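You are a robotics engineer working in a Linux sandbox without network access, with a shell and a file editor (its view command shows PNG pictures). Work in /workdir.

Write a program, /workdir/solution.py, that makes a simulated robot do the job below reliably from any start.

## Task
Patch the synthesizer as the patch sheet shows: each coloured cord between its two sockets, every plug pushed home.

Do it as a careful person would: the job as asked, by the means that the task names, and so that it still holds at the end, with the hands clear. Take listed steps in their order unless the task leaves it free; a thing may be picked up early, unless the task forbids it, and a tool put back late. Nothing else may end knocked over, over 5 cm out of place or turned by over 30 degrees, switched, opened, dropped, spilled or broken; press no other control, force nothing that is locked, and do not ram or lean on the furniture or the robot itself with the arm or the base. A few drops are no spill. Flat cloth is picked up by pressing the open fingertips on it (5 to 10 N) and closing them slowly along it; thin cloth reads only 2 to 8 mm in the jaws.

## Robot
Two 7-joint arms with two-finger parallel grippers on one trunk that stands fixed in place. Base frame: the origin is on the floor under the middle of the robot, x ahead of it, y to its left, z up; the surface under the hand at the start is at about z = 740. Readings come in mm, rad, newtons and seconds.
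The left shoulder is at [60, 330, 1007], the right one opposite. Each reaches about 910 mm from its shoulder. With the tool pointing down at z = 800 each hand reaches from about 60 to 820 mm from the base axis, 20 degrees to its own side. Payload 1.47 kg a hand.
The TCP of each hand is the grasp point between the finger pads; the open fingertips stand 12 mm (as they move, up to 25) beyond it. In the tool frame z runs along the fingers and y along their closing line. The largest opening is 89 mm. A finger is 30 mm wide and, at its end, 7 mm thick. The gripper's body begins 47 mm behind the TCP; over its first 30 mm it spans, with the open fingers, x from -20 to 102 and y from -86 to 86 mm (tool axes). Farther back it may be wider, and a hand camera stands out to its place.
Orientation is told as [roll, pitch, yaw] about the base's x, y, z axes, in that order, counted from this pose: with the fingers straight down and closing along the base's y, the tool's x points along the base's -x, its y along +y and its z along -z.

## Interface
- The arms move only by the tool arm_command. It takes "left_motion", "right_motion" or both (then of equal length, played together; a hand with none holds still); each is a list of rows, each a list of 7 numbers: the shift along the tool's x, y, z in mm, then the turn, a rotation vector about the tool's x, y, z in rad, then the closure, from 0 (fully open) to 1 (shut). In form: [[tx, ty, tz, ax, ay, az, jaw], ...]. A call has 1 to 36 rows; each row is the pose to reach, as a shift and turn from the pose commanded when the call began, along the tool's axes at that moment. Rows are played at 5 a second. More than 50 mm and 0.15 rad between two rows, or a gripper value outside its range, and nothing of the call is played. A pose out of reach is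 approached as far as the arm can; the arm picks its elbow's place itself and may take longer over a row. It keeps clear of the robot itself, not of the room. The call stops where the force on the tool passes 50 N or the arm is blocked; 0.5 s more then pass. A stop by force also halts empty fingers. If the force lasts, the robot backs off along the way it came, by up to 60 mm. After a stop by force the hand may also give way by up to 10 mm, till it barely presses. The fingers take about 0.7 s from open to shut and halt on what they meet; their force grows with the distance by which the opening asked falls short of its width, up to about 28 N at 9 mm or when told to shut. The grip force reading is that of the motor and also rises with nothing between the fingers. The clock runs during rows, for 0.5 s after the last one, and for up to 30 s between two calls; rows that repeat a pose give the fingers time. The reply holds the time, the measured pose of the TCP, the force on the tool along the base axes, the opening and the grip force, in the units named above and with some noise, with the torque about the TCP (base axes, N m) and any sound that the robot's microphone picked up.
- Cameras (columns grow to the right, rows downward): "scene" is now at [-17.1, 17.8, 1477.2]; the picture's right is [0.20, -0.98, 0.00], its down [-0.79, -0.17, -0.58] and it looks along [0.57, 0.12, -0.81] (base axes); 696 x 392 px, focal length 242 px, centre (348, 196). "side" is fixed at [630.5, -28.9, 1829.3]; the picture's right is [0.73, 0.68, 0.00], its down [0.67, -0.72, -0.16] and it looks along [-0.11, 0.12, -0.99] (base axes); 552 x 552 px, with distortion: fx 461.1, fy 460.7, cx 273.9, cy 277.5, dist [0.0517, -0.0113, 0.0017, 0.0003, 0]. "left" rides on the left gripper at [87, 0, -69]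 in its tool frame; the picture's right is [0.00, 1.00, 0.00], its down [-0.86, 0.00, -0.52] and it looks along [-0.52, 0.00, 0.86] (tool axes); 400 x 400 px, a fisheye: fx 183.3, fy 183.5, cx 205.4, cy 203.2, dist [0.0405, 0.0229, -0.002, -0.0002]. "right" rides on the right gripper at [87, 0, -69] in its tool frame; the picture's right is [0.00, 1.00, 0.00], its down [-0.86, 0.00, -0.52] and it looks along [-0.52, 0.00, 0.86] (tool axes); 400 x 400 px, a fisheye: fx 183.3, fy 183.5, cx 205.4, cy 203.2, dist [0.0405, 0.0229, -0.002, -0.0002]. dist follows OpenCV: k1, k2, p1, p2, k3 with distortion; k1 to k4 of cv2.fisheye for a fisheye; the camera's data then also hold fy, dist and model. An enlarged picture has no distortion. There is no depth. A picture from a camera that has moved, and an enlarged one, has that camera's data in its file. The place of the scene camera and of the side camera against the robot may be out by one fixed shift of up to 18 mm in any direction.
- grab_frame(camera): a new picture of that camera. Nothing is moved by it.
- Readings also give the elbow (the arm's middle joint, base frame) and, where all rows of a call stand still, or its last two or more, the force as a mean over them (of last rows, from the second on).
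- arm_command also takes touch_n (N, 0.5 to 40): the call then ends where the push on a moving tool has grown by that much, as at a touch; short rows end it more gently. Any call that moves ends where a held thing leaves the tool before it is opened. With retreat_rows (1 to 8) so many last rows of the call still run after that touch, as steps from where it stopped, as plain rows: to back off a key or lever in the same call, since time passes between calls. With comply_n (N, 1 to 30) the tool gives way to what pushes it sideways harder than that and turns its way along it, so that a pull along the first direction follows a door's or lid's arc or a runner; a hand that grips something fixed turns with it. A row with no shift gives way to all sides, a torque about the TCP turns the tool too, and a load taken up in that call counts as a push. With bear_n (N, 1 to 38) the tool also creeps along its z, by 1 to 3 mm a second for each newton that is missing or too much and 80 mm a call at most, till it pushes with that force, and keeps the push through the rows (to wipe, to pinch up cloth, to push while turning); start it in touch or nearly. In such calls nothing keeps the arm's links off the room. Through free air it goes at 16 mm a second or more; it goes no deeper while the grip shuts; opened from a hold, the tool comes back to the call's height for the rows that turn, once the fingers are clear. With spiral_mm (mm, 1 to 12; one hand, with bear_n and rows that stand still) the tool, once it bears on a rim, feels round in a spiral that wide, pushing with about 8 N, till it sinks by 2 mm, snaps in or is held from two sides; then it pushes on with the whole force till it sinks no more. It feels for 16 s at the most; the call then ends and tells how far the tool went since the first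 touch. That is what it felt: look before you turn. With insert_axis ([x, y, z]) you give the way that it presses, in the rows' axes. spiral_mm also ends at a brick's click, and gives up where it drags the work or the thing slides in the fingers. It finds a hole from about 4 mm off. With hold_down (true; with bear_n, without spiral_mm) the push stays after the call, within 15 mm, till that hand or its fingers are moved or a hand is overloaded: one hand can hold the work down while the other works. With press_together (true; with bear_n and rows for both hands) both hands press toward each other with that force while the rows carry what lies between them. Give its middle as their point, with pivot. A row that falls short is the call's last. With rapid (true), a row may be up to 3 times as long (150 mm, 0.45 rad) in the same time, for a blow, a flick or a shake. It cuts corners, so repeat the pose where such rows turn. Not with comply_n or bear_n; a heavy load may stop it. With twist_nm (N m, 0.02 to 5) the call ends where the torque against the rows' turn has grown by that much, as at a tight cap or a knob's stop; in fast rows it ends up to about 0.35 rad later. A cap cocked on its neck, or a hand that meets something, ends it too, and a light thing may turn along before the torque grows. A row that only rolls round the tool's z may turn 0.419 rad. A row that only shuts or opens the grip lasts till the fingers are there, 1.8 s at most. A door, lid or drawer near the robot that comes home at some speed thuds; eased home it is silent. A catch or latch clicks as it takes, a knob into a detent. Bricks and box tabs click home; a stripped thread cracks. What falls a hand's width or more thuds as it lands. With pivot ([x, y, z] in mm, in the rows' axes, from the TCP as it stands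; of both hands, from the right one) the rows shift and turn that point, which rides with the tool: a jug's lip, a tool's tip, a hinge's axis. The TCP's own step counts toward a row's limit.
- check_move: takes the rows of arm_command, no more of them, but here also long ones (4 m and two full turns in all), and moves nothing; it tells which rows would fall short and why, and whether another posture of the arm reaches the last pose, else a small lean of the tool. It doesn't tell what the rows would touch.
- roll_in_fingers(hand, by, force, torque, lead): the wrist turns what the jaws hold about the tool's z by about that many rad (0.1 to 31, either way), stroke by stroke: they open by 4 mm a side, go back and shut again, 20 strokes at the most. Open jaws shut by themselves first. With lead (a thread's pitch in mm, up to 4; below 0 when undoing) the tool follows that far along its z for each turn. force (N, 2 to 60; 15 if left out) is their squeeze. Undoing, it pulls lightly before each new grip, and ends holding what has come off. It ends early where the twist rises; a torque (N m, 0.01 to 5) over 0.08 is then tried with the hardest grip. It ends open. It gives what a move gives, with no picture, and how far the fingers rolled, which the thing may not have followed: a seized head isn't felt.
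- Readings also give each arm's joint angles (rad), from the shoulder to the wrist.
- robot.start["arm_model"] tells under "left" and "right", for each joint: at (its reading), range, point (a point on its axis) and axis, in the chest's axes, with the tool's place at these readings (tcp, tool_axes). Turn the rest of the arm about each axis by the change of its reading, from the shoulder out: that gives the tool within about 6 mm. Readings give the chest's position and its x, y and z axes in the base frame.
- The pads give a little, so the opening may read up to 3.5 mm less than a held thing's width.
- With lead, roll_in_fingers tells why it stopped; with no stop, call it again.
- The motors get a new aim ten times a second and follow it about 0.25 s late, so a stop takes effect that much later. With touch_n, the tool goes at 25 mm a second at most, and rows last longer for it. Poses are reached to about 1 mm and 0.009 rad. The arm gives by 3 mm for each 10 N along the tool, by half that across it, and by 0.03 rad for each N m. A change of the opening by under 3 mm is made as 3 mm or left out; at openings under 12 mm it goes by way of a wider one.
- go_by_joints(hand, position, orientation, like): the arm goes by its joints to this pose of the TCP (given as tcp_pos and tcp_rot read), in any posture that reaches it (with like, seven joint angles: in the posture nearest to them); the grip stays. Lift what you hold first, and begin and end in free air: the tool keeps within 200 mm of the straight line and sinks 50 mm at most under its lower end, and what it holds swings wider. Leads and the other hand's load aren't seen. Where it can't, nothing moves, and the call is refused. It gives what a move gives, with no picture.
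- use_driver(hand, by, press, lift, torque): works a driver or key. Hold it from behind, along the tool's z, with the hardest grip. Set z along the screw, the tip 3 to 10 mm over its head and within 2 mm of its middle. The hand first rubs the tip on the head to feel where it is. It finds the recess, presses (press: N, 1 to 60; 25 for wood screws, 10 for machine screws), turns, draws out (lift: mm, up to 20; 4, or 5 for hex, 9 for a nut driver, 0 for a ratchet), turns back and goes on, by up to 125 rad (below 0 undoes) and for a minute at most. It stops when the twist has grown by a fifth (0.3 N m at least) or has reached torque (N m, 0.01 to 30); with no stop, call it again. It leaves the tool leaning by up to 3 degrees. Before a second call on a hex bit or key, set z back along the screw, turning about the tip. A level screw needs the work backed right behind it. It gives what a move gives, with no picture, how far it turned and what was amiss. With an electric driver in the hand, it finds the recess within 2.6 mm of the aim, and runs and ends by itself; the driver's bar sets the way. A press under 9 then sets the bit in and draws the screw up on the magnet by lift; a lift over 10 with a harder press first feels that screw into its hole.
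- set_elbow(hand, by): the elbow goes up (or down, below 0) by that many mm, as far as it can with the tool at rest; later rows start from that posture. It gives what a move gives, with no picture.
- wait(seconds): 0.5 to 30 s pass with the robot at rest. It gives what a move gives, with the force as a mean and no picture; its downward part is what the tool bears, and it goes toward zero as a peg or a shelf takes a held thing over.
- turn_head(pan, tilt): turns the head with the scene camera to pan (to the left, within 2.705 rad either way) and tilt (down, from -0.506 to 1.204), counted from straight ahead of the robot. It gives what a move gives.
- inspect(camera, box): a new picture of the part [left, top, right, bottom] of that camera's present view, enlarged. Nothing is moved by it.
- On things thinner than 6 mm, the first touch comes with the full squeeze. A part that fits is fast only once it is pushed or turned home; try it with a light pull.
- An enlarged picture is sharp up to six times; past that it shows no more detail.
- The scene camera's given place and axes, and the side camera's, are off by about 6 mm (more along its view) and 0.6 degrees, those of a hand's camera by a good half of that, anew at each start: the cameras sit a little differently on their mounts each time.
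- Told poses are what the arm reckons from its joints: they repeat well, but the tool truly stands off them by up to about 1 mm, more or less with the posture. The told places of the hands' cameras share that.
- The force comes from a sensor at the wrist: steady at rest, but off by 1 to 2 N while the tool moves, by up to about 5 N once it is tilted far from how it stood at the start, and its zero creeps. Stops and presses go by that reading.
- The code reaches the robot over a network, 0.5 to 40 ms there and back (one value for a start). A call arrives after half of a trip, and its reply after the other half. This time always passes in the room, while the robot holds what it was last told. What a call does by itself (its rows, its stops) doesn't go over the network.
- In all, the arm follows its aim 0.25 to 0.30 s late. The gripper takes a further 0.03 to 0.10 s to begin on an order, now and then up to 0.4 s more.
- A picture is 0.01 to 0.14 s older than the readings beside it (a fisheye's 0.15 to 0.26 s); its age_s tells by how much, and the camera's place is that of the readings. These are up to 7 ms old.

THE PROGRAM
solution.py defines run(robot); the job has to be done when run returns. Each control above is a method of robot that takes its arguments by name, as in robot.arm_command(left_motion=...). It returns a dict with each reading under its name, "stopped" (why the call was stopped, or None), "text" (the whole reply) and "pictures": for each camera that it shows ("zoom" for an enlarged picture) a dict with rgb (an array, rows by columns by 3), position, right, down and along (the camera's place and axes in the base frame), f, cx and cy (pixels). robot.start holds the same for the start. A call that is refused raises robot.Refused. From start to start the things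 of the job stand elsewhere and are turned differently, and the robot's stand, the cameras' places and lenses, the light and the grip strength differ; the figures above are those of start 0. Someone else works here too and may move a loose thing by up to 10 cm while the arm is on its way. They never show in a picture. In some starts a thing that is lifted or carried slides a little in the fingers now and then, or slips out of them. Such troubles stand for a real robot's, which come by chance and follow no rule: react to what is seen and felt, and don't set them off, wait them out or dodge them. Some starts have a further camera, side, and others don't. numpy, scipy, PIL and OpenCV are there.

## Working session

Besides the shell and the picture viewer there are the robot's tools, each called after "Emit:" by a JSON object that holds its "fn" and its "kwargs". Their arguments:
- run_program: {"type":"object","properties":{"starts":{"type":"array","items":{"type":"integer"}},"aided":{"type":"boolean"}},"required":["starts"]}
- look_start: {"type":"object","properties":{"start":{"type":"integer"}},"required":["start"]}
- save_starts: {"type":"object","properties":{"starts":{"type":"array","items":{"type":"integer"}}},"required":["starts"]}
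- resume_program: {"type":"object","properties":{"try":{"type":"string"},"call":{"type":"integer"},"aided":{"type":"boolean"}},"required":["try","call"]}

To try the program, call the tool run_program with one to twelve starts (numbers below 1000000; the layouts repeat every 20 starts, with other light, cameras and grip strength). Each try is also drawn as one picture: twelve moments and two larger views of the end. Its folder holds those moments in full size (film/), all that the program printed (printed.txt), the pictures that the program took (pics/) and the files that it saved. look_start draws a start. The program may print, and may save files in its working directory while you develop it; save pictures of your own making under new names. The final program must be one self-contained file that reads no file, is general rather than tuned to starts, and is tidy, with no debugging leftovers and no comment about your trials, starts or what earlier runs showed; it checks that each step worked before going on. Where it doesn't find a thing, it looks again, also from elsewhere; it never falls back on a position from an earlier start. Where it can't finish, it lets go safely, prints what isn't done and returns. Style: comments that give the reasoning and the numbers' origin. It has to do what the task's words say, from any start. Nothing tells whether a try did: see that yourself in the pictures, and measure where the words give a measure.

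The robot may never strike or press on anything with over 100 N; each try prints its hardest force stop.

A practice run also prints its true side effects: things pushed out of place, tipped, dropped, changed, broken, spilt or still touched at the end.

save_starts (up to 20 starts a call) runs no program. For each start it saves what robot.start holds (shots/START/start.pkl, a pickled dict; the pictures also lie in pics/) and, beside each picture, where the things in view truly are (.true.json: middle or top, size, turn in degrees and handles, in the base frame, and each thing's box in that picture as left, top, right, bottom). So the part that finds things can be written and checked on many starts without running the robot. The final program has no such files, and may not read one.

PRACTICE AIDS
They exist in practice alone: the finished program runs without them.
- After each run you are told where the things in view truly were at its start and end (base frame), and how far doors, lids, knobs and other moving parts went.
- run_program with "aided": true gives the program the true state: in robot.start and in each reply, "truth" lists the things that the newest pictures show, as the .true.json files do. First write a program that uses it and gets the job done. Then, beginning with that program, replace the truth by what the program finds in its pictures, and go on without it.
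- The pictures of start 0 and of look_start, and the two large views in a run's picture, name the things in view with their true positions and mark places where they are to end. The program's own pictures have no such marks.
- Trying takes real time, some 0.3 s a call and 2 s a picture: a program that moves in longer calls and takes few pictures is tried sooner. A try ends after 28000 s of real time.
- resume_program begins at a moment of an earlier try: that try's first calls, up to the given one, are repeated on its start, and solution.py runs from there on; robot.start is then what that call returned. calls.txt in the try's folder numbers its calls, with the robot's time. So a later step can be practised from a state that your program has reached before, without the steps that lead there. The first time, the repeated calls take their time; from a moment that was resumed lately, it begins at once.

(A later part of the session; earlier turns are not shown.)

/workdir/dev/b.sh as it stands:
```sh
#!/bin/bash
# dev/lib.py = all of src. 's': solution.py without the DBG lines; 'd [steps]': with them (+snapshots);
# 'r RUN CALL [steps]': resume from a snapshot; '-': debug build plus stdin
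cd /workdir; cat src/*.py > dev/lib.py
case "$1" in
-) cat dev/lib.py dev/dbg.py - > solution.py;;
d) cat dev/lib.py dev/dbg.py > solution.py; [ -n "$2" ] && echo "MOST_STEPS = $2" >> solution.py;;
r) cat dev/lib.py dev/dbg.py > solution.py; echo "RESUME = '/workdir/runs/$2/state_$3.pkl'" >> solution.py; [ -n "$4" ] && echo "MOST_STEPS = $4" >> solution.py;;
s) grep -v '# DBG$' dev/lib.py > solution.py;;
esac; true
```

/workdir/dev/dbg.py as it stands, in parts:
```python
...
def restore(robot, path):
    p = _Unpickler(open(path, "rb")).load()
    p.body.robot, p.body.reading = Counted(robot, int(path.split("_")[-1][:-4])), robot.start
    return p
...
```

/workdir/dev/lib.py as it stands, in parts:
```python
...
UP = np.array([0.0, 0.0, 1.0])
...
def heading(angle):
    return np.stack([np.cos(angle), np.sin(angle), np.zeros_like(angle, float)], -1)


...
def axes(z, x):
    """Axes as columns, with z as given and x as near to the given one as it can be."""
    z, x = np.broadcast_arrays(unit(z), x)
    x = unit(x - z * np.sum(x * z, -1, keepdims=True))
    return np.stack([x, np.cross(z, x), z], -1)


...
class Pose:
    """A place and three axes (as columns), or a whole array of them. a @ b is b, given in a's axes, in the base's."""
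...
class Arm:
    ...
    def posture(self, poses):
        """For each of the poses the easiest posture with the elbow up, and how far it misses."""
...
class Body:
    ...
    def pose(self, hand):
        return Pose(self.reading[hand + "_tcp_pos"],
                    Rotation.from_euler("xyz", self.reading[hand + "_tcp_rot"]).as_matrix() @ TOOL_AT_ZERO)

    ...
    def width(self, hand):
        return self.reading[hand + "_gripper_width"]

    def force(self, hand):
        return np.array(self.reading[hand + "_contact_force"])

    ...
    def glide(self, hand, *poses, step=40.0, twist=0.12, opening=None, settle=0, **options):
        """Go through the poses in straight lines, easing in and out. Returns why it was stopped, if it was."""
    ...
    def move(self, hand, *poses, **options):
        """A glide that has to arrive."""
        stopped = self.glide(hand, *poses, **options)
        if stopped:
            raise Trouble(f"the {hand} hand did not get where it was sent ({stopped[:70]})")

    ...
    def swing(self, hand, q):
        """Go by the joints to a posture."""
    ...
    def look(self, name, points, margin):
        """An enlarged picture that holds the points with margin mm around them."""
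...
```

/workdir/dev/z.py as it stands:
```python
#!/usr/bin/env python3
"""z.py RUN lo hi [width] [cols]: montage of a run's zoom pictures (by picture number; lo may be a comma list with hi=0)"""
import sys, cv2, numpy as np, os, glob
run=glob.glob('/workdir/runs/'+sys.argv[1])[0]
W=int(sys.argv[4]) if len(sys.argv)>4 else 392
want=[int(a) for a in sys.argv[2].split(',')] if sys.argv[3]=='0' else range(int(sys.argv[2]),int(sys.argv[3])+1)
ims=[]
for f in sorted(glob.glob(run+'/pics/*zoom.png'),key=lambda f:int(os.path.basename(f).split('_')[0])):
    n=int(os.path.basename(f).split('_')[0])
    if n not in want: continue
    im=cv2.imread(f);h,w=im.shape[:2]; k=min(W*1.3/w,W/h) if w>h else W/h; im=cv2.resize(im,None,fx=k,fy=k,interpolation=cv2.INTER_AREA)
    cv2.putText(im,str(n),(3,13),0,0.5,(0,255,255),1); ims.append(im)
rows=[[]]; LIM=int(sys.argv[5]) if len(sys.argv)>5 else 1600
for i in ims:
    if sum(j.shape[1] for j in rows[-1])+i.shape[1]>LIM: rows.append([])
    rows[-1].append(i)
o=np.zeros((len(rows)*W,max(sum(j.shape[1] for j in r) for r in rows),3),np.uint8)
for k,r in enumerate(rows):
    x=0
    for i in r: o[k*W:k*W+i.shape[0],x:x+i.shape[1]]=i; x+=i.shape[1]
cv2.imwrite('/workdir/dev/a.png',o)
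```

```bash
cd /workdir
python3 dev/st.py 041_start48 041_start51 041_start52 041_start53 041_start54 041_start55 041_start58 041_start59 041_start79 041_start63 041_start70 041_start77; grep -n "white\|TROUBLE\|down\|rake" runs/041_start58/log.txt | head -70 | cut -c1-220
```

```text
48 w00S w01+(-75) o15+ o14S(-14) r11+ r02+(202) p10+ p13+(-14) b22S/f3 b03+(168) g05+/f3 g23+(244) y21+ y04S(213)
51 w00+ w01+(24) o14+ o15+(-241) r11+ r02+(-74) p10+ p13+(-212) b22+ b03S(-66)/f2 g05+ g23+(225) y21+ y04S(-60)
52 w00S w01+(-95) o14+ o15+(-15) r11+ r02S(-44) p10+ p13+(22) g05+ g23+(52) b22+ b03+(137) y21S y04S(221)
53 w00+ w01+(214) o14+ o15S(-12) r11+ r02+(-63) p10+ p13+(-54) b22+ b03+(188) g23+ g05S(224) y21+ y04S(12)/f5
54 w00+ w01+(-85) o14+ o15+(-37) r11+ r02+(-99) p13+ p10S(16) b22+ b03S(170) g05+ g23+(246) y21+ y04+(235)
55 w00+ w01+(-54) o14+ olay olay o15+(0) r11+ r02+(179) p10S p13+(-32) b22+ b03+(205) g05S g23+(204) y21+ y04+(178)
58 !65 !114 o15+ o14+(73) r11S r02S(159) !591 p13S p10S(28) !889 b22+ b03+(178) !1160 g23+ g05+(169) y21+ y04+(212) !1610 !1662 !1709
59 w01+ w00S(3) r11+ r02+(166) olay olay play p10S/f3 p13+(170) olay o14+ olay olay olay U1383 g23+ g05+(169) olay olay !2002 !2079 y21S y04+(129) olay olay b22+ b03+(99)
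79 w01+ w00S(4) r11+ r02+(165) olay olay p10+ p13+(190) olay olay olay g23+ g05+(177) olay !1495 b22+ b03+(125) y21+/f2 y04S(181) olay olay
63 w00+ w01+(-46) o14+ o15S(3) r11+ r02S(-58) p10+ p13+(-6) b22+ b03+(165) g23+ g05+(174) y21+ y04+(170)
70 w01+ w00S(16) o14+ o15+(211) r11S r02+(-15) p13+ p10+(41) b22+ b03+(193) g05+ g23+(222) y21+ y04+(-7)
77 w00+ w01+(0) o14+ o15+(28) r11+ rlay r02+(-102) p10+ p13+(-219) b22+ b03+(184) g05+ g23S(254) y21S y04+(-24)
2:  28.0 sheet [816.04 -20.55 740.  ] 0.04 260 0 330 {'white': [(0, 0), (0, 1)], 'red': [(0, 2), (1, 1)], 'orange': [(1, 4), (1, 5)], 'yellow': [(0, 4), (2, 1)], 'green': [(0, 5), (2, 3)], 'blue': [(0, 3), (2, 2)], 'purp
6:  28.0 PLAN white (0, 0) right c18.5 f1
9:  48.8 down stopped in row 6  [-0.32 -0.15  6.6 ] [-0.4  0.2  1. ]
10:  51.5 down stopped in row 6  [ 0.09 -0.16  6.7 ] [0.2 0.1 1.1]
11:  54.2 down stopped in row 6  [0.47 0.25 6.4 ] [-0.5 -0.1  0.8]
12:  57.8 rake [ 0.41 -0.6   6.5 ]
13:  65.2 down stopped in row 7  [ 0.38 -0.05  2.9 ] [-0.3 -0.1  0.5]
14:  65.2 TROUBLE the fingers met something beside the white plug
18:  76.5 PLAN white (0, 0) right c30.7 f1
21:  97.5 down stopped in row 7  [0.77 0.29 2.83] [-0.2  0.1  0.4]
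22: 100.3 down stopped in row 7  [1.05 0.49 2.83] [-0.5  0.1  0.8]
23: 103.5 down stopped in row 7  [-0.2   0.4   2.83] [-0.1  0.   0.2]
24: 107.2 rake [-0.3  -0.37  3.03]
25: 114.4 down stopped in row 7  [1.27 0.09 2.73] [-0.4 -0.1  1. ]
26: 114.4 TROUBLE the fingers met something beside the white plug
33: 149.4 down stopped in row 7  [0.22 0.13 0.  ] [0.1 0.1 0.8]
69: 246.8 down stopped in row 7  [ 0.04 -0.07  0.  ] [-0.3  0.3  1. ]
99: 328.0 down stopped in row 7  [-0.17  0.34 -0.1 ] [-0.4  0.1  0.4]
144: 456.2 down stopped in row 7  [-0.31 -0.47 -0.17] [-0.1  0.1  0.6]
187: 553.9 PLAN white (0, 1) right c50.2 f1
190: 574.6 down stopped in row 7  [-0.17  0.58  2.73] [-1.  -0.5  0.5]
191: 577.5 down stopped in row 7  [-1.1  -0.52  2.13] [-0.7 -0.4  0.6]
192: 580.6 down stopped in row 7  [-0.33 -0.42  2.63] [-0.6 -0.5  0.2]
193: 584.3 rake [-0.05  0.65  2.93]
194: 591.5 down stopped in row 7  [-0.47  0.38  2.83] [-0.6 -0.3  0. ]
195: 591.5 TROUBLE the fingers met something beside the white plug
202: 623.6 down stopped in row 7  [ 0.29  0.7  -0.1 ] [0.3 0.  0.6]
249: 749.9 down stopped in row 7  [ 0.4  -0.17 -0.27] [0.2 0.  0.4]
290: 842.9 PLAN white (0, 0) right c69.2 f1
293: 872.3 down stopped in row 7  [ 0.12 -0.15  2.9 ] [-0.5  0.2  0.4]
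294: 875.2 down stopped in row 7  [0.21 0.35 3.  ] [-0.7  0.2  0. ]
295: 878.3 down stopped in row 7  [0.33 0.35 2.6 ] [-0.7  0.   0.5]
296: 882.1 rake [ 0.15 -0.22  2.9 ]
297: 889.5 down stopped in row 7  [-0.08  0.25  2.8 ] [-0.6  0.2  0.2]
298: 889.5 TROUBLE the fingers met something beside the white plug
305: 926.8 down stopped in row 7  [ 0.4  -0.02  0.1 ] [0.5 0.2 0.5]
340:1043.4 down stopped in row 7  [-0.16  0.43 -0.1 ] [0.4 0.4 0.7]
373:1125.3 PLAN white (0, 0) right c65.2 f1
376:1143.3 down stopped in row 7  [ 0.01 -0.3   2.9 ] [-0.3  0.5  0.1]
377:1146.2 down stopped in row 7  [0.28 0.5  2.8 ] [-0.3  0.5  0.1]
378:1149.3 down stopped in row 7  [ 0.04 -0.3   3.  ] [-0.5  0.6  0.7]
379:1153.0 rake [ 0.03 -0.18  3.3 ]
380:1160.2 down stopped in row 7  [0.01 1.   2.9 ] [-0.4  0.7  0.4]
381:1160.2 TROUBLE the fingers met something beside the white plug
388:1187.4 down stopped in row 7  [ 0.84  0.48 -0.2 ] [ 0.4 -0.1  0.9]
424:1301.1 down stopped in row 7  [-0.45  0.04  0.  ] [0.5 0.7 0.7]
454:1395.5 down stopped in row 7  [-0.51  0.17  1.9 ] [-1.5  0.8  2. ]
484:1493.9 down stopped in row 7  [ 0.01  0.35 -0.1 ] [0.3 0.7 0.4]
511:1575.0 PLAN white (0, 0) right c89.0 f1
514:1593.7 down stopped in row 7  [ 0.15 -0.01  3.  ] [-0.7  0.9  0.6]
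515:1596.6 down stopped in row 7  [0.36 0.29 2.8 ] [-0.7  0.8  0.2]
516:1599.7 down stopped in row 7  [0.33 0.7  2.9 ] [-0.8  0.8  0.5]
517:1603.4 rake [-0.02 -0.03  2.9 ]
518:1610.6 down stopped in row 7  [-0.95 -0.11  2.9 ] [-0.5  0.9  0.6]
519:1610.6 TROUBLE the fingers met something beside the white plug
523:1621.9 PLAN white (0, 0) right c91.9 f1
526:1646.0 down stopped in row 7  [0.12 0.37 2.8 ] [-0.7  0.8  0.2]
527:1648.8 down stopped in row 7  [0.22 0.56 3.  ] [-1.   0.8  0.8]
528:1651.9 down stopped in row 7  [ 0.13 -0.33  2.8 ] [-1.2  0.6  0.8]
529:1655.6 rake [ 0.05 -0.24  2.8 ]
530:1662.9 down stopped in row 7  [-0.08 -0.33  2.8 ] [-0.8  0.5  0.6]
531:1662.9 TROUBLE the fingers met something beside the white plug
535:1674.1 PLAN white (0, 0) right c80.4 f1
538:1692.6 down stopped in row 7  [ 0.83 -0.25  2.83] [-1.   0.6  1.1]
539:1695.5 down stopped in row 7  [0.36 0.15 2.93] [-0.9  0.7  0.8]
540:1698.6 down stopped in row 7  [ 0.81 -0.04  2.93] [-0.9  0.7  0.6]
541:1702.2 rake [0.37 0.54 2.63]
542:1709.5 down stopped in row 7  [0.13 0.15 2.93] [-0.6  0.7  0.6]
543:1709.5 TROUBLE the fingers met something beside the white plug
```

```bash
cd /workdir && cat dev/l.sh; cat dev/pp.py | head -40; cat dev/p.py | head -30; tail -20 runs/041_start59/log.txt | cut -c1-200;  tail -12 runs/041_start79/log.txt | cut -c1-200
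```

```text
#!/bin/bash
# l.sh RUN t0 t1 [grep -v pattern]: log lines between two times
awk -v a=$2 -v b=$3 '$1>=a && $1<=b' /workdir/runs/$1/log.txt | grep -v "${4:-sheet\|panel}" | sed -E "s/ +/ /g; s/\[ /[/g; s/ \]/]/g; s/'TRUE-est', //; s/stopped in row/stop/" | cut -c1-${5:-170}
#!/usr/bin/env python3
"""pp.py size maxwidth RUN:t0:t1 ...: stacked montages"""
import sys, subprocess, cv2, numpy as np
ims=[]
for a in sys.argv[3:]:
    r,t0,t1=a.split(':'); subprocess.run(['python3','/workdir/dev/p.py',r,t0,t1,sys.argv[1],sys.argv[2]]); ims.append(cv2.imread('/workdir/dev/a.png'))
w=max(i.shape[1] for i in ims)
cv2.imwrite('/workdir/dev/a.png',np.vstack([np.pad(i,((0,0),(0,w-i.shape[1]),(0,0))) for i in ims]))
#!/usr/bin/env python3
"""p.py RUN t0 t1 [size] [maxwidth]: montage of the zoom pictures taken between two robot times"""
import sys, glob, os, subprocess
run=sys.argv[1]; t0,t1=float(sys.argv[2]),float(sys.argv[3])
calls=[l.split() for l in open(f'/workdir/runs/{run}/calls.txt')]
times=[float(c[1]) for c in calls if c[3]=='inspect']
nums=sorted(int(os.path.basename(f).split('_')[0]) for f in glob.glob(f'/workdir/runs/{run}/pics/*zoom.png'))
times=times[len(times)-len(nums):]
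sel=[(n,t) for n,t in zip(nums,times) if t0<=t<=t1]
print(sel)
subprocess.run(['python3','/workdir/dev/z.py',run,','.join(str(n) for n,t in sel),'0']+sys.argv[4:])
2658.1 aligned [0.4 0.6 0.7] None
2660.4 feel 0 0 stopped in row 9  4.72 [1.3 0.6 0.9]
2661.5   nudge 4.0 7.62 [0.1 0.  0.1]
2662.7   nudge 4.0 9.42 [-1.7 -0.4  4.2]
2663.8   nudge 4.0 10.61 [-2.1 -0.6  6.7]
2665.0   nudge 4.0 15.6 [0.8 0.6 4.5]
2666.1   nudge 4.0 16.61 [-2.5 -0.6  8.7]
2667.3   nudge 4.0 17.5 [-3.3 -0.4 11.8]
2668.4   nudge 4.0 18.39 [-3.6 -0.3 16. ]
2669.6   nudge 3.6 21.87 [ 1.3  0.2 13.9]
2670.7   nudge 4.0 27.07 [-0.5 -0.2 13.9]
2671.9    note ['heard: snap']
2671.9   nudge 4.0 28.57 [-0.4 -0.2 15.6]
2673.0   nudge 2.64 28.57 [-2.6 -0.8 19.7]
2674.2   nudge 0.18 28.56 [-0.2 -0.3 19.1]
2675.5   nudge -7 28.56 [5.9 1.1 9.5]
2676.9   nudge -4.75 28.57 [4.6 1.5 4.5]
2676.9 in 28.57 [5.  2.1 5.2] None
2688.0 ---- call 1224
2688.0 track 0.7 0.0
1984.2 down stopped in row 7  [0.03 0.44 0.13] [ 0.8 -1.1 -0.3]
1985.2 pinch 6.4 [ 1.  -1.3 -0.6]
2044.7 ---- call 890
2044.7 track 0.62 0.0
2044.7 scan o(471,241,63|0.96)
2044.7 PLAN orange None left c84.7 f1
2055.6 examine [471.73 240.46 746.66] [0.47 0.88 0.03] 1.0 moved [ 0.74 -0.68 -0.34] None
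2055.6 plan None c25.7 [ 0.05  0.09 -1.  ]
2063.8 down stopped in row 7  [ 0.44 -0.35  0.23] [ 1.2 -0.8 -0.7]
2065.0 pinch 6.4 [ 1.  -1.  -0.7]
2120.3 ---- call 913
2120.3 track 0.62 0.0
```

```bash
cd /workdir && dev/l.sh 041_start58 20 120; python3 dev/pp.py 400 1600 041_start58:30:116 041_start58:560:592
```

```text
 28.0 ---- call 22
 28.0 track 0.9 0.0
 28.0 scan w(628,-279,178|0.98) r(634,283,-178|0.89) r(637,244,-177|0.88) b(532,192,-150|0.88) b(552,158,-150|0.88) o(490,-265,-178|0.86) y(460,-316,170|0.85) o(488,-226,
 28.0 PLAN white (0, 0) right c18.5 f1
 41.1 examine [623.58 -279.69 746.09] [-1. 0.04 -0.04] 0.96 moved [-4.63 -0.38 -0.91] None
 41.1 plan (0, 0) c14.0 [0. -0. -1.] [380. -75. 1020.] -120.0 2.69 0.0 20.0 30.0 tw 0.0
 48.8 down stop 6 [-0.32 -0.15 6.6] [-0.4 0.2 1.]
 51.5 down stop 6 [0.09 -0.16 6.7] [0.2 0.1 1.1]
 54.2 down stop 6 [0.47 0.25 6.4] [-0.5 -0.1 0.8]
 57.8 rake [0.41 -0.6 6.5]
 65.2 down stop 7 [0.38 -0.05 2.9] [-0.3 -0.1 0.5]
 65.2 TROUBLE the fingers met something beside the white plug
 76.5 ---- call 49
 76.5 track 0.89 0.0
 76.5 scan w(628,-279,178|0.95) b(552,158,-150|0.90) r(634,283,-178|0.88) r(638,244,-178|0.88) b(532,192,-150|0.88) y(459,-316,171|0.87) o(446,-202,174|0.85) y(454,-356,1
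 76.5 PLAN white (0, 0) right c30.7 f1
 89.0 examine [624.71 -279.82 746.71] [-1. 0.04 0.03] 0.98 moved [-3.3 -0.69 -0.29] None
 89.0 plan (0, 0) c21.7 [-0.1 0. -1.] [440. -220. 1020.] -30.0 0.45 0.15 20.0 30.0 tw 0.0
 97.5 down stop 7 [0.77 0.29 2.83] [-0.2 0.1 0.4]
 100.3 down stop 7 [1.05 0.49 2.83] [-0.5 0.1 0.8]
 103.5 down stop 7 [-0.2 0.4 2.83] [-0.1 0. 0.2]
 107.2 rake [-0.3 -0.37 3.03]
 114.4 down stop 7 [1.27 0.09 2.73] [-0.4 -0.1 1.]
 114.4 TROUBLE the fingers met something beside the white plug
[(29, 30.3), (31, 30.8), (32, 31.3), (33, 31.7), (37, 39.8), (39, 41.1), (53, 62.1), (57, 65.2), (61, 76.5), (62, 77.1), (63, 77.7), (64, 78.2), (65, 78.7), (66, 79.1), (70, 87.7), (72, 89.0), (86, 111.3), (90, 114.4)]
[(363, 564.9), (365, 566.3), (376, 588.4), (379, 591.6)]
```

View /workdir/dev/a.png

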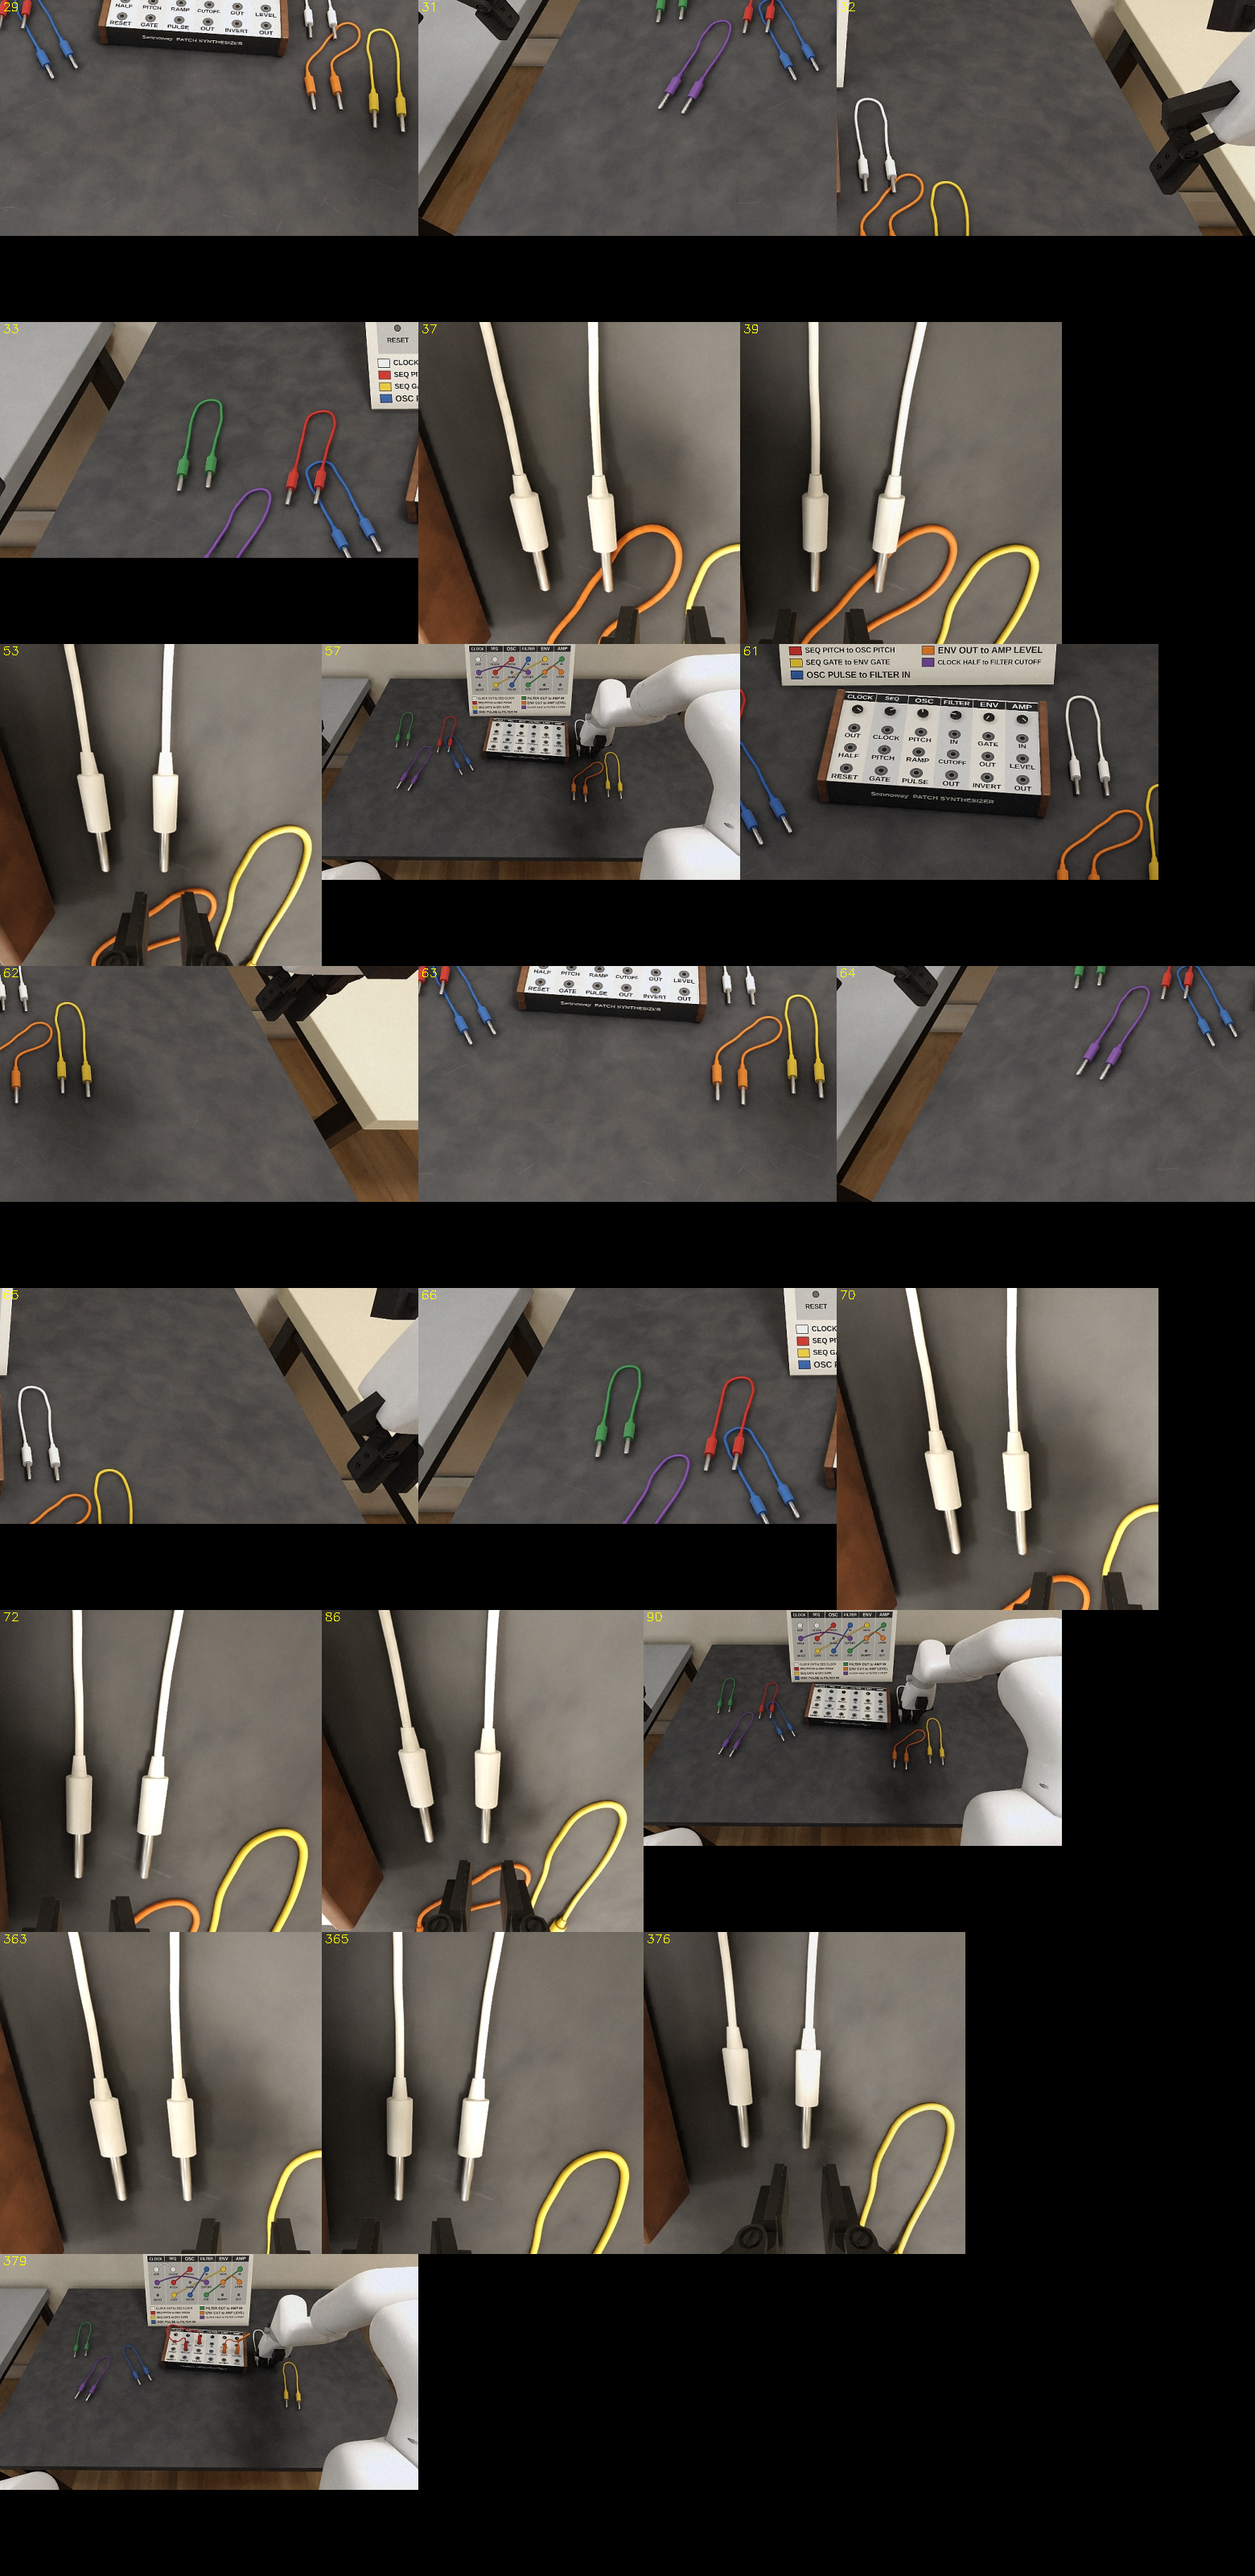

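```bash
cd /workdir && head -1 runs/041_start58/log.txt | cut -c1-300; awk '$2>=95 && $2<=100' runs/041_start58/calls.txt | cut -c1-400; python3 - <<'E'
import cv2,glob
a=cv2.imread('/workdir/runs/041_start58/pics/090_zoom.png'); print(a.shape)
h,w=a.shape[:2]
b=cv2.resize(a[int(h*.05):int(h*.6),int(w*.35):int(w*.8)],None,fx=3.5,fy=3.5,interpolation=cv2.INTER_CUBIC)
b=((b/255.)**0.6*255).astype('uint8')
cv2.imwrite('/workdir/dev/a.png',b)
E
ls runs/041_start58/pics | sed -n 150,190p | tr '\n' ' '
```

```text
  28.0 panel [626.04 -45.55 790.  ] -0.06 [18, 18, 18, 18, 18] {'scene': [28.556, -2.123, 9.375, 0.0, -0.015, -0.021], 'left': [-0.257, -2.543, -4.872, -0.007, 0.009, -0.024], 'right': [-2.653, -1.763, 5.345, -0.009, 0.005, -0.017]}
61 95.5 s arm_command
62 97.5 s arm_command
63 98.4 s arm_command
(392, 696, 3)
355_zoom.png 356_zoom.json 356_zoom.png 357_zoom.json 357_zoom.png 358_zoom.json 358_zoom.png 359_zoom.json 359_zoom.png 363_zoom.json 363_zoom.png 365_zoom.json 365_zoom.png 376_zoom.json 376_zoom.png 379_zoom.json 379_zoom.png 383_zoom.json 383_zoom.png 384_zoom.json 384_zoom.png 385_zoom.json 385_zoom.png 386_zoom.json 386_zoom.png 387_zoom.json 387_zoom.png 388_zoom.json 388_zoom.png 391_zoom.json 391_zoom.png 393_zoom.json 393_zoom.png 402_zoom.json 402_zoom.png 412_zoom.json 412_zoom.png 413_zoom.json 413_zoom.png 415_zoom.json 415_zoom.png 
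```

View /workdir/dev/a.png

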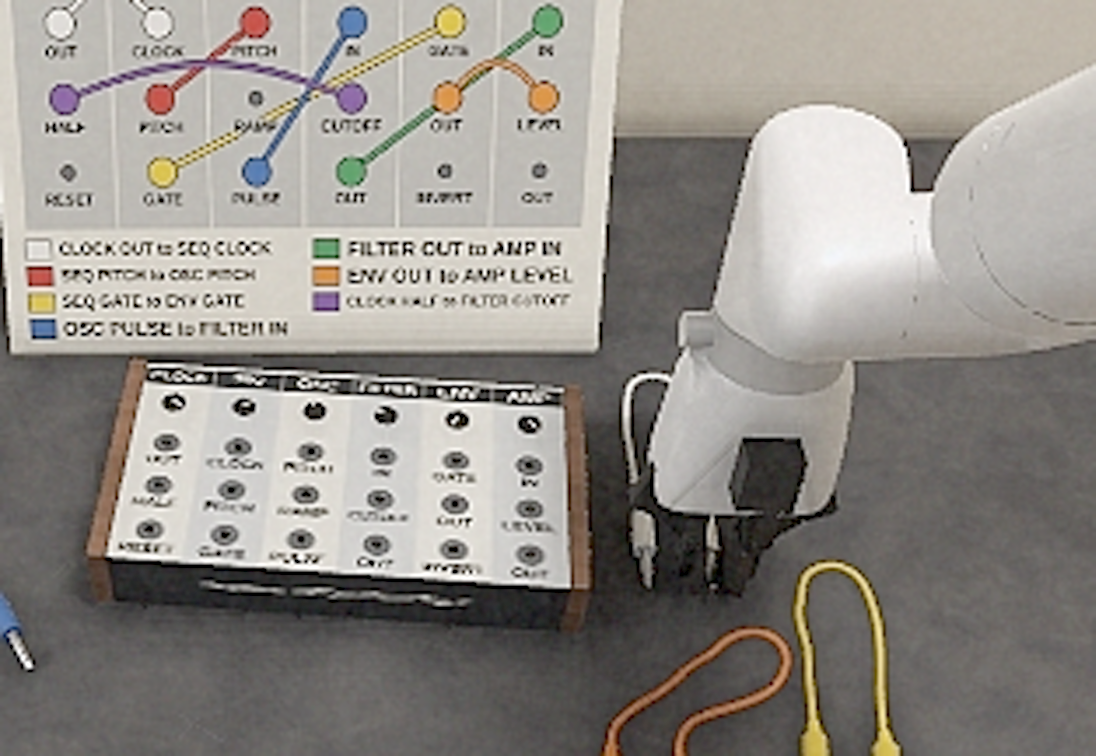

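```bash
cd /workdir && for n in 053 086 376; do cat runs/041_start58/pics/${n}_zoom.json | tr -d ' \n' | cut -c1-330; echo; done; dev/l.sh 041_start58 550 592; grep -h " down \| rake " runs/041_start*/log.txt runs/033*/log.txt | awk '{for(i=1;i<=NF;i++) if($i ~ /\]$/){print $i; break}}' | tr -d ']' | python3 -c "
import sys,numpy as np
v=[]
for l in sys.stdin:
    try: v.append(float(l))
    except: pass
print(np.histogram(v,np.arange(-3,9,0.5)))"
```

```text
{"position":[660.2,-282.2,865.2],"right":[-0.0486,-0.9988,0.0008],"down":[-0.8546,0.042,0.5175],"along":[-0.517,0.0245,-0.8556],"f":241.2,"cx":201.0,"cy":281.8,"age_s":0.179}

{"position":[669.0,-281.8,855.3],"right":[-0.0356,-0.9994,0.0027],"down":[-0.8013,0.0302,0.5974],"along":[-0.5971,0.0191,-0.8019],"f":221.9,"cx":201.1,"cy":286.9,"age_s":0.177}

{"position":[651.9,-280.2,871.7],"right":[-0.0331,-0.9994,-0.0002],"down":[-0.9038,0.0298,0.4271],"along":[-0.4268,0.0143,-0.9043],"f":250.1,"cx":197.4,"cy":261.0,"age_s":0.183}

 553.9 ---- call 312
 553.9 track 0.83 2.0
 553.9 scan w(628,-279,177|0.95) b(552,158,-150|0.88) b(532,192,-149|0.87) y(459,-316,172|0.87) y(454,-356,171|0.86) p(476,375,170|0.83) p(468,336,168|0.83) g(663,409,-16
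 553.9 PLAN white (0, 1) right c50.2 f1
 566.3 examine [623.65 -279.77 745.36] [-1. 0.03 0.01] 0.97 moved [-4.56 -0.61 -1.64] None
 566.3 plan (0, 0) c24.4 [0.1 -0. -1.] [320. 75. 1020.] -120.0 2.69 0.0 0.0 30.0 tw 0.0
 574.6 down stop 7 [-0.17 0.58 2.73] [-1. -0.5 0.5]
 577.5 down stop 7 [-1.1 -0.52 2.13] [-0.7 -0.4 0.6]
 580.6 down stop 7 [-0.33 -0.42 2.63] [-0.6 -0.5 0.2]
 584.3 rake [-0.05 0.65 2.93]
 591.5 down stop 7 [-0.47 0.38 2.83] [-0.6 -0.3 0.]
 591.5 TROUBLE the fingers met something beside the white plug
(array([ 0,  0,  1,  0, 11, 79, 38, 11,  2,  1,  3, 19,  4,  2,  0,  0,  1,
        0,  0,  0,  0,  0,  0]), array([-3. , -2.5, -2. , -1.5, -1. , -0.5,  0. ,  0.5,  1. ,  1.5,  2. ,
        2.5,  3. ,  3.5,  4. ,  4.5,  5. ,  5.5,  6. ,  6.5,  7. ,  7.5,
        8. ,  8.5]))
```

```bash
cd /workdir && ls runs/041_start58/*.pkl | head -3; grep -l "" runs/*start18/log.txt runs/*start38/log.txt | while read f; do echo $f; grep -m3 "down\|examine" $f | cut -c1-150; done; dev/b.sh - <<'E'
def run(robot):
    p = restore(robot, '/workdir/runs/041_start58/state_49.pkl')
    b = p.body; hand='right'
    fr = axes(-UP, heading(0.0))
    top = Pose([560,-280,900], fr)
    b.swing(hand, b.arms[hand].posture(top)[0])
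    for (x,y,yaw,op) in [(598,-279,0,20),(598,-279,0,28),(598,-262,0,0),(598,-298,0,0),(690,-300,0,0),(560,-240,0,0),(560,-240,1.57,0),(400,-200,0,20),(400,-200,0,0),(620,-400,0,20)]:
        g = Pose([x,y,765.3], axes(-UP, heading(float(yaw))))
        b.move(hand, b.pose(hand)+np.array([0,0,max(0,820-b.pose(hand).place[2])]), g+55*UP, opening=op)
        b.move(hand, g+20*UP, step=20, settle=1)
        s=b.glide(hand, g+-3*UP, step=4, touch_n=3)
        print((x,y,yaw,op), np.round(b.pose(hand).place-g.place,1), b.force(hand), b.reading[hand+'_moment'], b.width(hand), s)
        if x==598 and op==20:
            b.look('right', g.place, 120); b.look('scene', g.place, 90)
            for i in range(3):
                b.glide(hand, b.pose(hand)+-2*UP, step=2, settle=2); print('  push', np.round(b.pose(hand).place-g.place,1), b.force(hand), b.reading[hand+'_moment'])
E
```

```text
runs/041_start58/state_130.pkl
runs/041_start58/state_172.pkl
runs/041_start58/state_22.pkl
runs/024_start18/log.txt
  45.3 examine [ 484.04 -224.61  747.61] [-1.   -0.    0.02] 0.98 moved [ 4.51 -2.58  0.61] None
  50.0 down stopped in row 7  [-0.14  0.14  0.  ] [0.  0.1 0.6]
 110.6 examine [ 432.32 -167.46  749.81] [-0.97 -0.26  0.03] 0.98 moved [ 3.15 -3.04  2.81] None
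runs/030_start38/log.txt
  44.5 examine [ 621.81 -279.8   747.07] [-1.    0.06 -0.02] 0.97 moved [0.26 0.3  0.07] None
  50.3 down stopped in row 7  [0.14 0.21 3.7 ] [-0.3 -0.1  0.8]
  53.2 down stopped in row 7  [-0.35  0.3   3.7 ] [-0.4 -0.1  1. ]
runs/031_start38/log.txt
  44.1 examine [ 621.81 -279.78  747.52] [-1.    0.06 -0.02] 0.97 moved [0.05 0.42 0.52] None
  54.3 down stopped in row 7  [0.34 0.16 4.  ] [-0.5  0.1  0.9]
  57.1 down stopped in row 7  [0.25 0.05 3.7 ] [-0.5 -0.1  0.6]
runs/032_start38/log.txt
  42.5 examine [ 621.54 -279.72  746.73] [-1.    0.07 -0.01] 0.97 moved [ 0.42  0.44 -0.27] None
  50.4 down stopped in row 7  [ 0.61 -0.22  1.53] [-0.3  0.1  0.9]
```

Emit:
{"fn": "resume_program", "kwargs": {"try": "041_start58", "call": 49}}

```text
start 58: the program ran to its end; ended at 133 s after 36 calls; force stops 0; side effects: none; picture: runs/042_start58/film.png
truly, at the start (base frame, mm): white patch cord middle [725.0, -266.0, 743.0]; white patch plug middle [624.0, -240.0, 747.0], turned -93.0 degrees; white patch plug middle [622.0, -280.0, 747.0], turned -93.0 degrees; red patch cord middle [743.0, 265.0, 743.0]; red patch plug middle [640.0, 282.0, 747.0], turned -88.0 degrees; red patch plug middle [641.0, 242.0, 747.0], turned -88.0 degrees; yellow patch cord middle [551.0, -350.0, 743.0]; yellow patch plug middle [453.0, -314.0, 747.0], turned -100.0 degrees; yellow patch plug middle [447.0, -353.0, 747.0], turned -100.0 degrees; blue patch cord middle [635.0, 225.0, 743.0]; blue patch plug middle [535.0, 193.0, 747.0], turned -61.0 degrees; blue patch plug middle [555.0, 158.0, 747.0], turned -61.0 degrees; green patch cord middle [769.0, 443.0, 743.0]; green patch plug middle [664.0, 447.0, 747.0], turned -80.0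 degrees; green patch plug middle [671.0, 407.0, 747.0], turned -80.0 degrees; orange patch cord middle [575.0, -277.0, 743.0]
truly, at the end (base frame, mm): white patch cord middle [725.0, -266.0, 743.0]; white patch plug middle [624.0, -240.0, 747.0], turned -93.0 degrees; white patch plug middle [622.0, -280.0, 747.0], turned -93.0 degrees; red patch cord middle [743.0, 265.0, 743.0]; red patch plug middle [640.0, 282.0, 747.0], turned -88.0 degrees; red patch plug middle [641.0, 242.0, 747.0], turned -88.0 degrees; yellow patch cord middle [551.0, -350.0, 743.0]; yellow patch plug middle [453.0, -314.0, 747.0], turned -100.0 degrees; yellow patch plug middle [447.0, -353.0, 747.0], turned -100.0 degrees; blue patch cord middle [635.0, 225.0, 743.0]; blue patch plug middle [535.0, 193.0, 747.0], turned -61.0 degrees; blue patch plug middle [555.0, 158.0, 747.0], turned -61.0 degrees; green patch cord middle [769.0, 443.0, 743.0]; green patch plug middle [664.0, 447.0, 747.0], turned -80.0 degrees; green patch plug middle [671.0, 407.0, 747.0], turned -80.0 degrees; orange patch cord middle [527.0, -258.0, 743.0]
 -0.01, 0.0] 19.4 stopped in row 7 (right hand): the force on the tool changed by as much as was asked; the commanded pose now lies on the row's line, as far along as the tool got
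  push [ 0.2 -0.6  2.8] [-1.6 -0.2  3.8] [-0.01, 0.09, 0.0]
  push [ 0.2 -0.6  2.7] [-3.8 -0.6  7.9] [0.0, 0.16, 0.01]
  push [ 0.2 -0.6  2.7] [-6.  -0.7 11.6] [-0.02, 0.21, 0.0]
(598, -279, 0, 28) [ 0.5 -0.3  2.6] [-0.2 -0.2  0.4] [0.01, -0.05, 0.01] 27.7 stopped in row 7 (right hand): the force on the tool changed by as much as was asked; the commanded pose now lies on the row's line, as far along as the tool got
(598, -262, 0, 0) [0.2 0.1 2. ] [-0.2  0.   0.4] [0.0, -0.03, 0.0] 0.0 stopped in row 7 (right hand): the force on the tool changed by as much as was asked; the commanded pose now lies on the row's line, as far along as the tool got
(598, -298, 0, 0) [ 0.3 -0.8  1.8] [-0.3  0.   0.4] [-0.02, -0.07, 0.01] 0.0 stopped in row 7 (right hand): the force on the tool changed by as much as was asked; the commanded pose now lies on the row's line, as far along as the tool got
(690, -300, 0, 0) [-0.4  0.2  2.3] [-0.1 -0.1  0.2] [0.01, -0.06, 0.0] 0.0 stopped in row 7 (right hand): the force on the tool changed by as much as was asked; the commanded pose now lies on the row's line, as far along as the tool got
(560, -240, 0, 0) [-0.2 -0.6  1.8] [-0.3 -0.1  0.3] [0.0, -0.04, 0.01] 0.0 stopped in row 7 (right hand): the force on the tool changed by as much as was asked; the commanded pose now lies on the row's line, as far along as the tool got
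(560, -240, 1.57, 0) [0.2 0.2 1.5] [-0.1 -0.1  0.1] [0.0, -0.03, -0.01] 0.0 stopped in row 7 (right hand): the force on the tool changed by as much as was asked; the commanded pose now lies on the row's line, as far along as the tool got
(400, -200, 0, 20) [-0.1 -0.6  1.8] [-0.3 -0.1  0.8] [-0.02, -0.02, 0.0] 20.2 stopped in row 7 (right hand): the force on the tool changed by as much as was asked; the commanded pose now lies on the row's line, as far along as the tool got
(400, -200, 0, 0) [ 1.  -0.1  1.5] [-0.4 -0.2  0.9] [0.01, -0.01, 0.0] 6.5 stopped in row 7 (right hand): the force on the tool changed by as much as was asked; the commanded pose now lies on the row's line, as far along as the tool got
(620, -400, 0, 20) [-0.3 -0.8  2.9] [-0.1  0.1  0.2] [-0.02, -0.04, 0.0] 20.2 stopped in row 7 (right hand): the force on the tool changed by as much as was asked; the commanded pose now lies on the row's line, as far along as the tool got
```

```bash
cd /workdir && dev/l.sh 041_start58 125 150 "scan\|track"; dev/l.sh 041_start58 225 247 "scan\|track"; echo; grep "PLAN\|TROUBLE\|UNPLUG\|examine\|taut\|cheek" runs/041_start79/log.txt | cut -c1-130
```

```text
 125.8 ---- call 76
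 125.8 PLAN orange (1, 4) left c34.3 f1
 143.6 examine [436.19 -195.25 746.62] [-0.99 0.12 0.03] 0.97 moved [-4.39 2.25 -0.38] None
 143.6 plan (1, 5) c5.2 [0. -0. -1.] [380. -220. 1020.] 120.0 0.45 0.0 20.0 30.0 tw 0.0
 149.4 down stop 7 [0.22 0.13 0.] [0.1 0.1 0.8]
 225.2 nudge -4.15 32.71 [3.6 1.3 4.3]
 225.2 in 32.71 [3.4 1.2 4.5] None
 235.8 ---- call 130
 235.8 PLAN orange (1, 4) left c31.6 f1
 242.5 examine [424.33 -127.94 746.92] [-1. 0.03 0.03] 0.97 moved [-3.55 1.61 -0.08] None
 242.5 plan (1, 4) c3.2 [0. -0. -1.] [489.03 -50.92 900.] 140.0 0.45 0.0 140.0 120.0 tw 73.53
 246.8 down stop 7 [0.04 -0.07 0.] [-0.3 0.3 1.]

  26.5 PLAN white (0, 1) right c19.9 f1
  41.9 examine [ 659.6  -380.28  747.41] [-1.   -0.04 -0.02] 0.98 moved [-1.39  0.22  0.41] None
 140.1 PLAN white (0, 0) left c10.9 f1
 146.9 examine [ 495.14 -118.47  746.67] [-0.87 -0.45 -0.19] 0.96 moved [-2.05 -0.92 -0.33] None
 242.6 PLAN red (1, 1) left c39.2 f1
 256.7 examine [504.89 132.22 745.9 ] [-0.99  0.17  0.02] 1.0 moved [ 0.33 -0.37 -1.1 ] None
 351.9 PLAN red (0, 2) left c36.2 f1
 360.4 examine [ 451.21 -163.25  745.09] [-0.96 -0.29  0.03] 0.98 moved [-1.31 -0.25 -1.91] None
 441.2 PLAN orange None right c44.8 f1
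 451.7 examine [ 485.12 -395.67  747.71] [-0.91 -0.4   0.02] 0.99 moved [-1.81  0.85  0.71] None
 506.1 PLAN orange None right c52.0 f1
 525.2 examine [363.84 -88.49 748.49] [-0.68  0.73  0.04] 0.99 moved [0.35 0.99 1.49] None
 586.4 PLAN purple (1, 0) right c53.0 f1
 608.5 examine [558.53 199.34 747.  ] [-0.99  0.14 -0.  ] 0.97 moved [-0.34  1.26 -0.  ] None
 702.4 PLAN purple (1, 3) left c44.4 f1
 708.6 examine [616.81 165.13 746.29] [-0.48  0.88  0.01] 0.99 moved [ 0.46 -0.32 -0.71] None
 787.4 PLAN orange None right c61.1 f1
 801.9 examine [ 364.65 -273.07  748.19] [-0.14 -0.99  0.02] 0.99 moved [-0.58  1.29  1.19] None
 862.6 PLAN orange None right c67.2 f1
 874.8 examine [361.45 -90.11 748.33] [-0.56  0.83  0.07] 0.99 moved [0.15 0.8  1.33] None
 935.8 PLAN orange (1, 5) left c66.9 f1
 951.5 examine [401.61  -1.83 747.02] [0.03 1.   0.02] 1.0 moved [ 0.13 -0.97  0.02] None
1013.4 PLAN green (2, 3) left c68.8 f1
1032.5 examine [506.63 302.94 747.1 ] [-1.   -0.03  0.02] 0.98 moved [0.95 0.21 0.1 ] None
1137.5 PLAN green (0, 5) left c67.5 f1
1144.5 examine [ 437.3  -227.08  744.96] [-0.99  0.17 -0.  ] 0.97 moved [-1.58 -0.06 -2.04] None
1230.9 PLAN orange None right c76.2 f1
1258.0 examine [419.73 167.06 747.86] [-0.45  0.89  0.03] 1.0 moved [0.76 0.83 0.86] None
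1332.4 PLAN blue (2, 2) left c70.3 f1
1349.0 examine [487.98 -43.68 746.27] [-0.97  0.24  0.  ] 1.0 moved [-0.32 -0.38 -0.73] None
1380.3 taut [332.4 -60.4 795.4] [ 2.6 -0.3 -0.9]
1394.8 cheek left [593.91  12.99 785.3 ] 5.47 49.46
1407.6 cheek right [ 697.11 -329.81  785.3 ] 5.47 49.46
1495.7 TROUBLE the blue plug could not be carried off
1521.3 PLAN blue (2, 2) left c76.0 f1
1536.5 examine [380.28 -43.22 746.02] [-0.81  0.59  0.02] 1.0 moved [-0.39 -0.03 -0.98] None
1639.0 PLAN blue (0, 3) left c65.2 f1
1646.9 examine [ 442.4  -122.01  745.26] [-0.77 -0.63  0.02] 1.0 moved [-1.29 -0.99 -1.74] None
1724.6 PLAN yellow (2, 1) right c76.1 f1
1740.4 examine [ 693.79 -508.61  749.91] [-0.89 -0.45  0.02] 0.99 moved [-0.65  0.59  2.91] None
1857.4 PLAN yellow (0, 4) left c71.2 f1
1864.3 examine [440.84 -65.09 747.34] [-0.84  0.54  0.01] 1.0 moved [ 0.01 -1.05  0.34] None
1967.1 PLAN orange None left c79.3 f1
1977.6 examine [362.44 -92.61 747.5 ] [-0.54  0.83 -0.1 ] 1.0 moved [-0.71  0.26  0.5 ] None
2044.7 PLAN orange None left c84.7 f1
2055.6 examine [471.73 240.46 746.66] [0.47 0.88 0.03] 1.0 moved [ 0.74 -0.68 -0.34] None
```

```bash
cd /workdir && head -2 runs/041_start79/log.txt | cut -c1-120; python3 - <<'E'
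import cv2,numpy as np
a=cv2.imread('/workdir/runs/041_start79/film.png'); print(a.shape)
cv2.imwrite('/workdir/dev/a.png',a)
E
```

```text
  26.5 panel [ 683.54 -147.01  790.  ] 0.29 [18, 18, 18, 18, 18] {'scene': [10.525, -4.15, -1.504, 0.002, 0.001, 0.003],
  26.5 sheet [ 883.54 -267.01  740.  ] 0.12 260 0 330 {'white': [(0, 0), (0, 1)], 'red': [(0, 2), (1, 1)], 'orange': [(1
(1000, 1280, 3)
```

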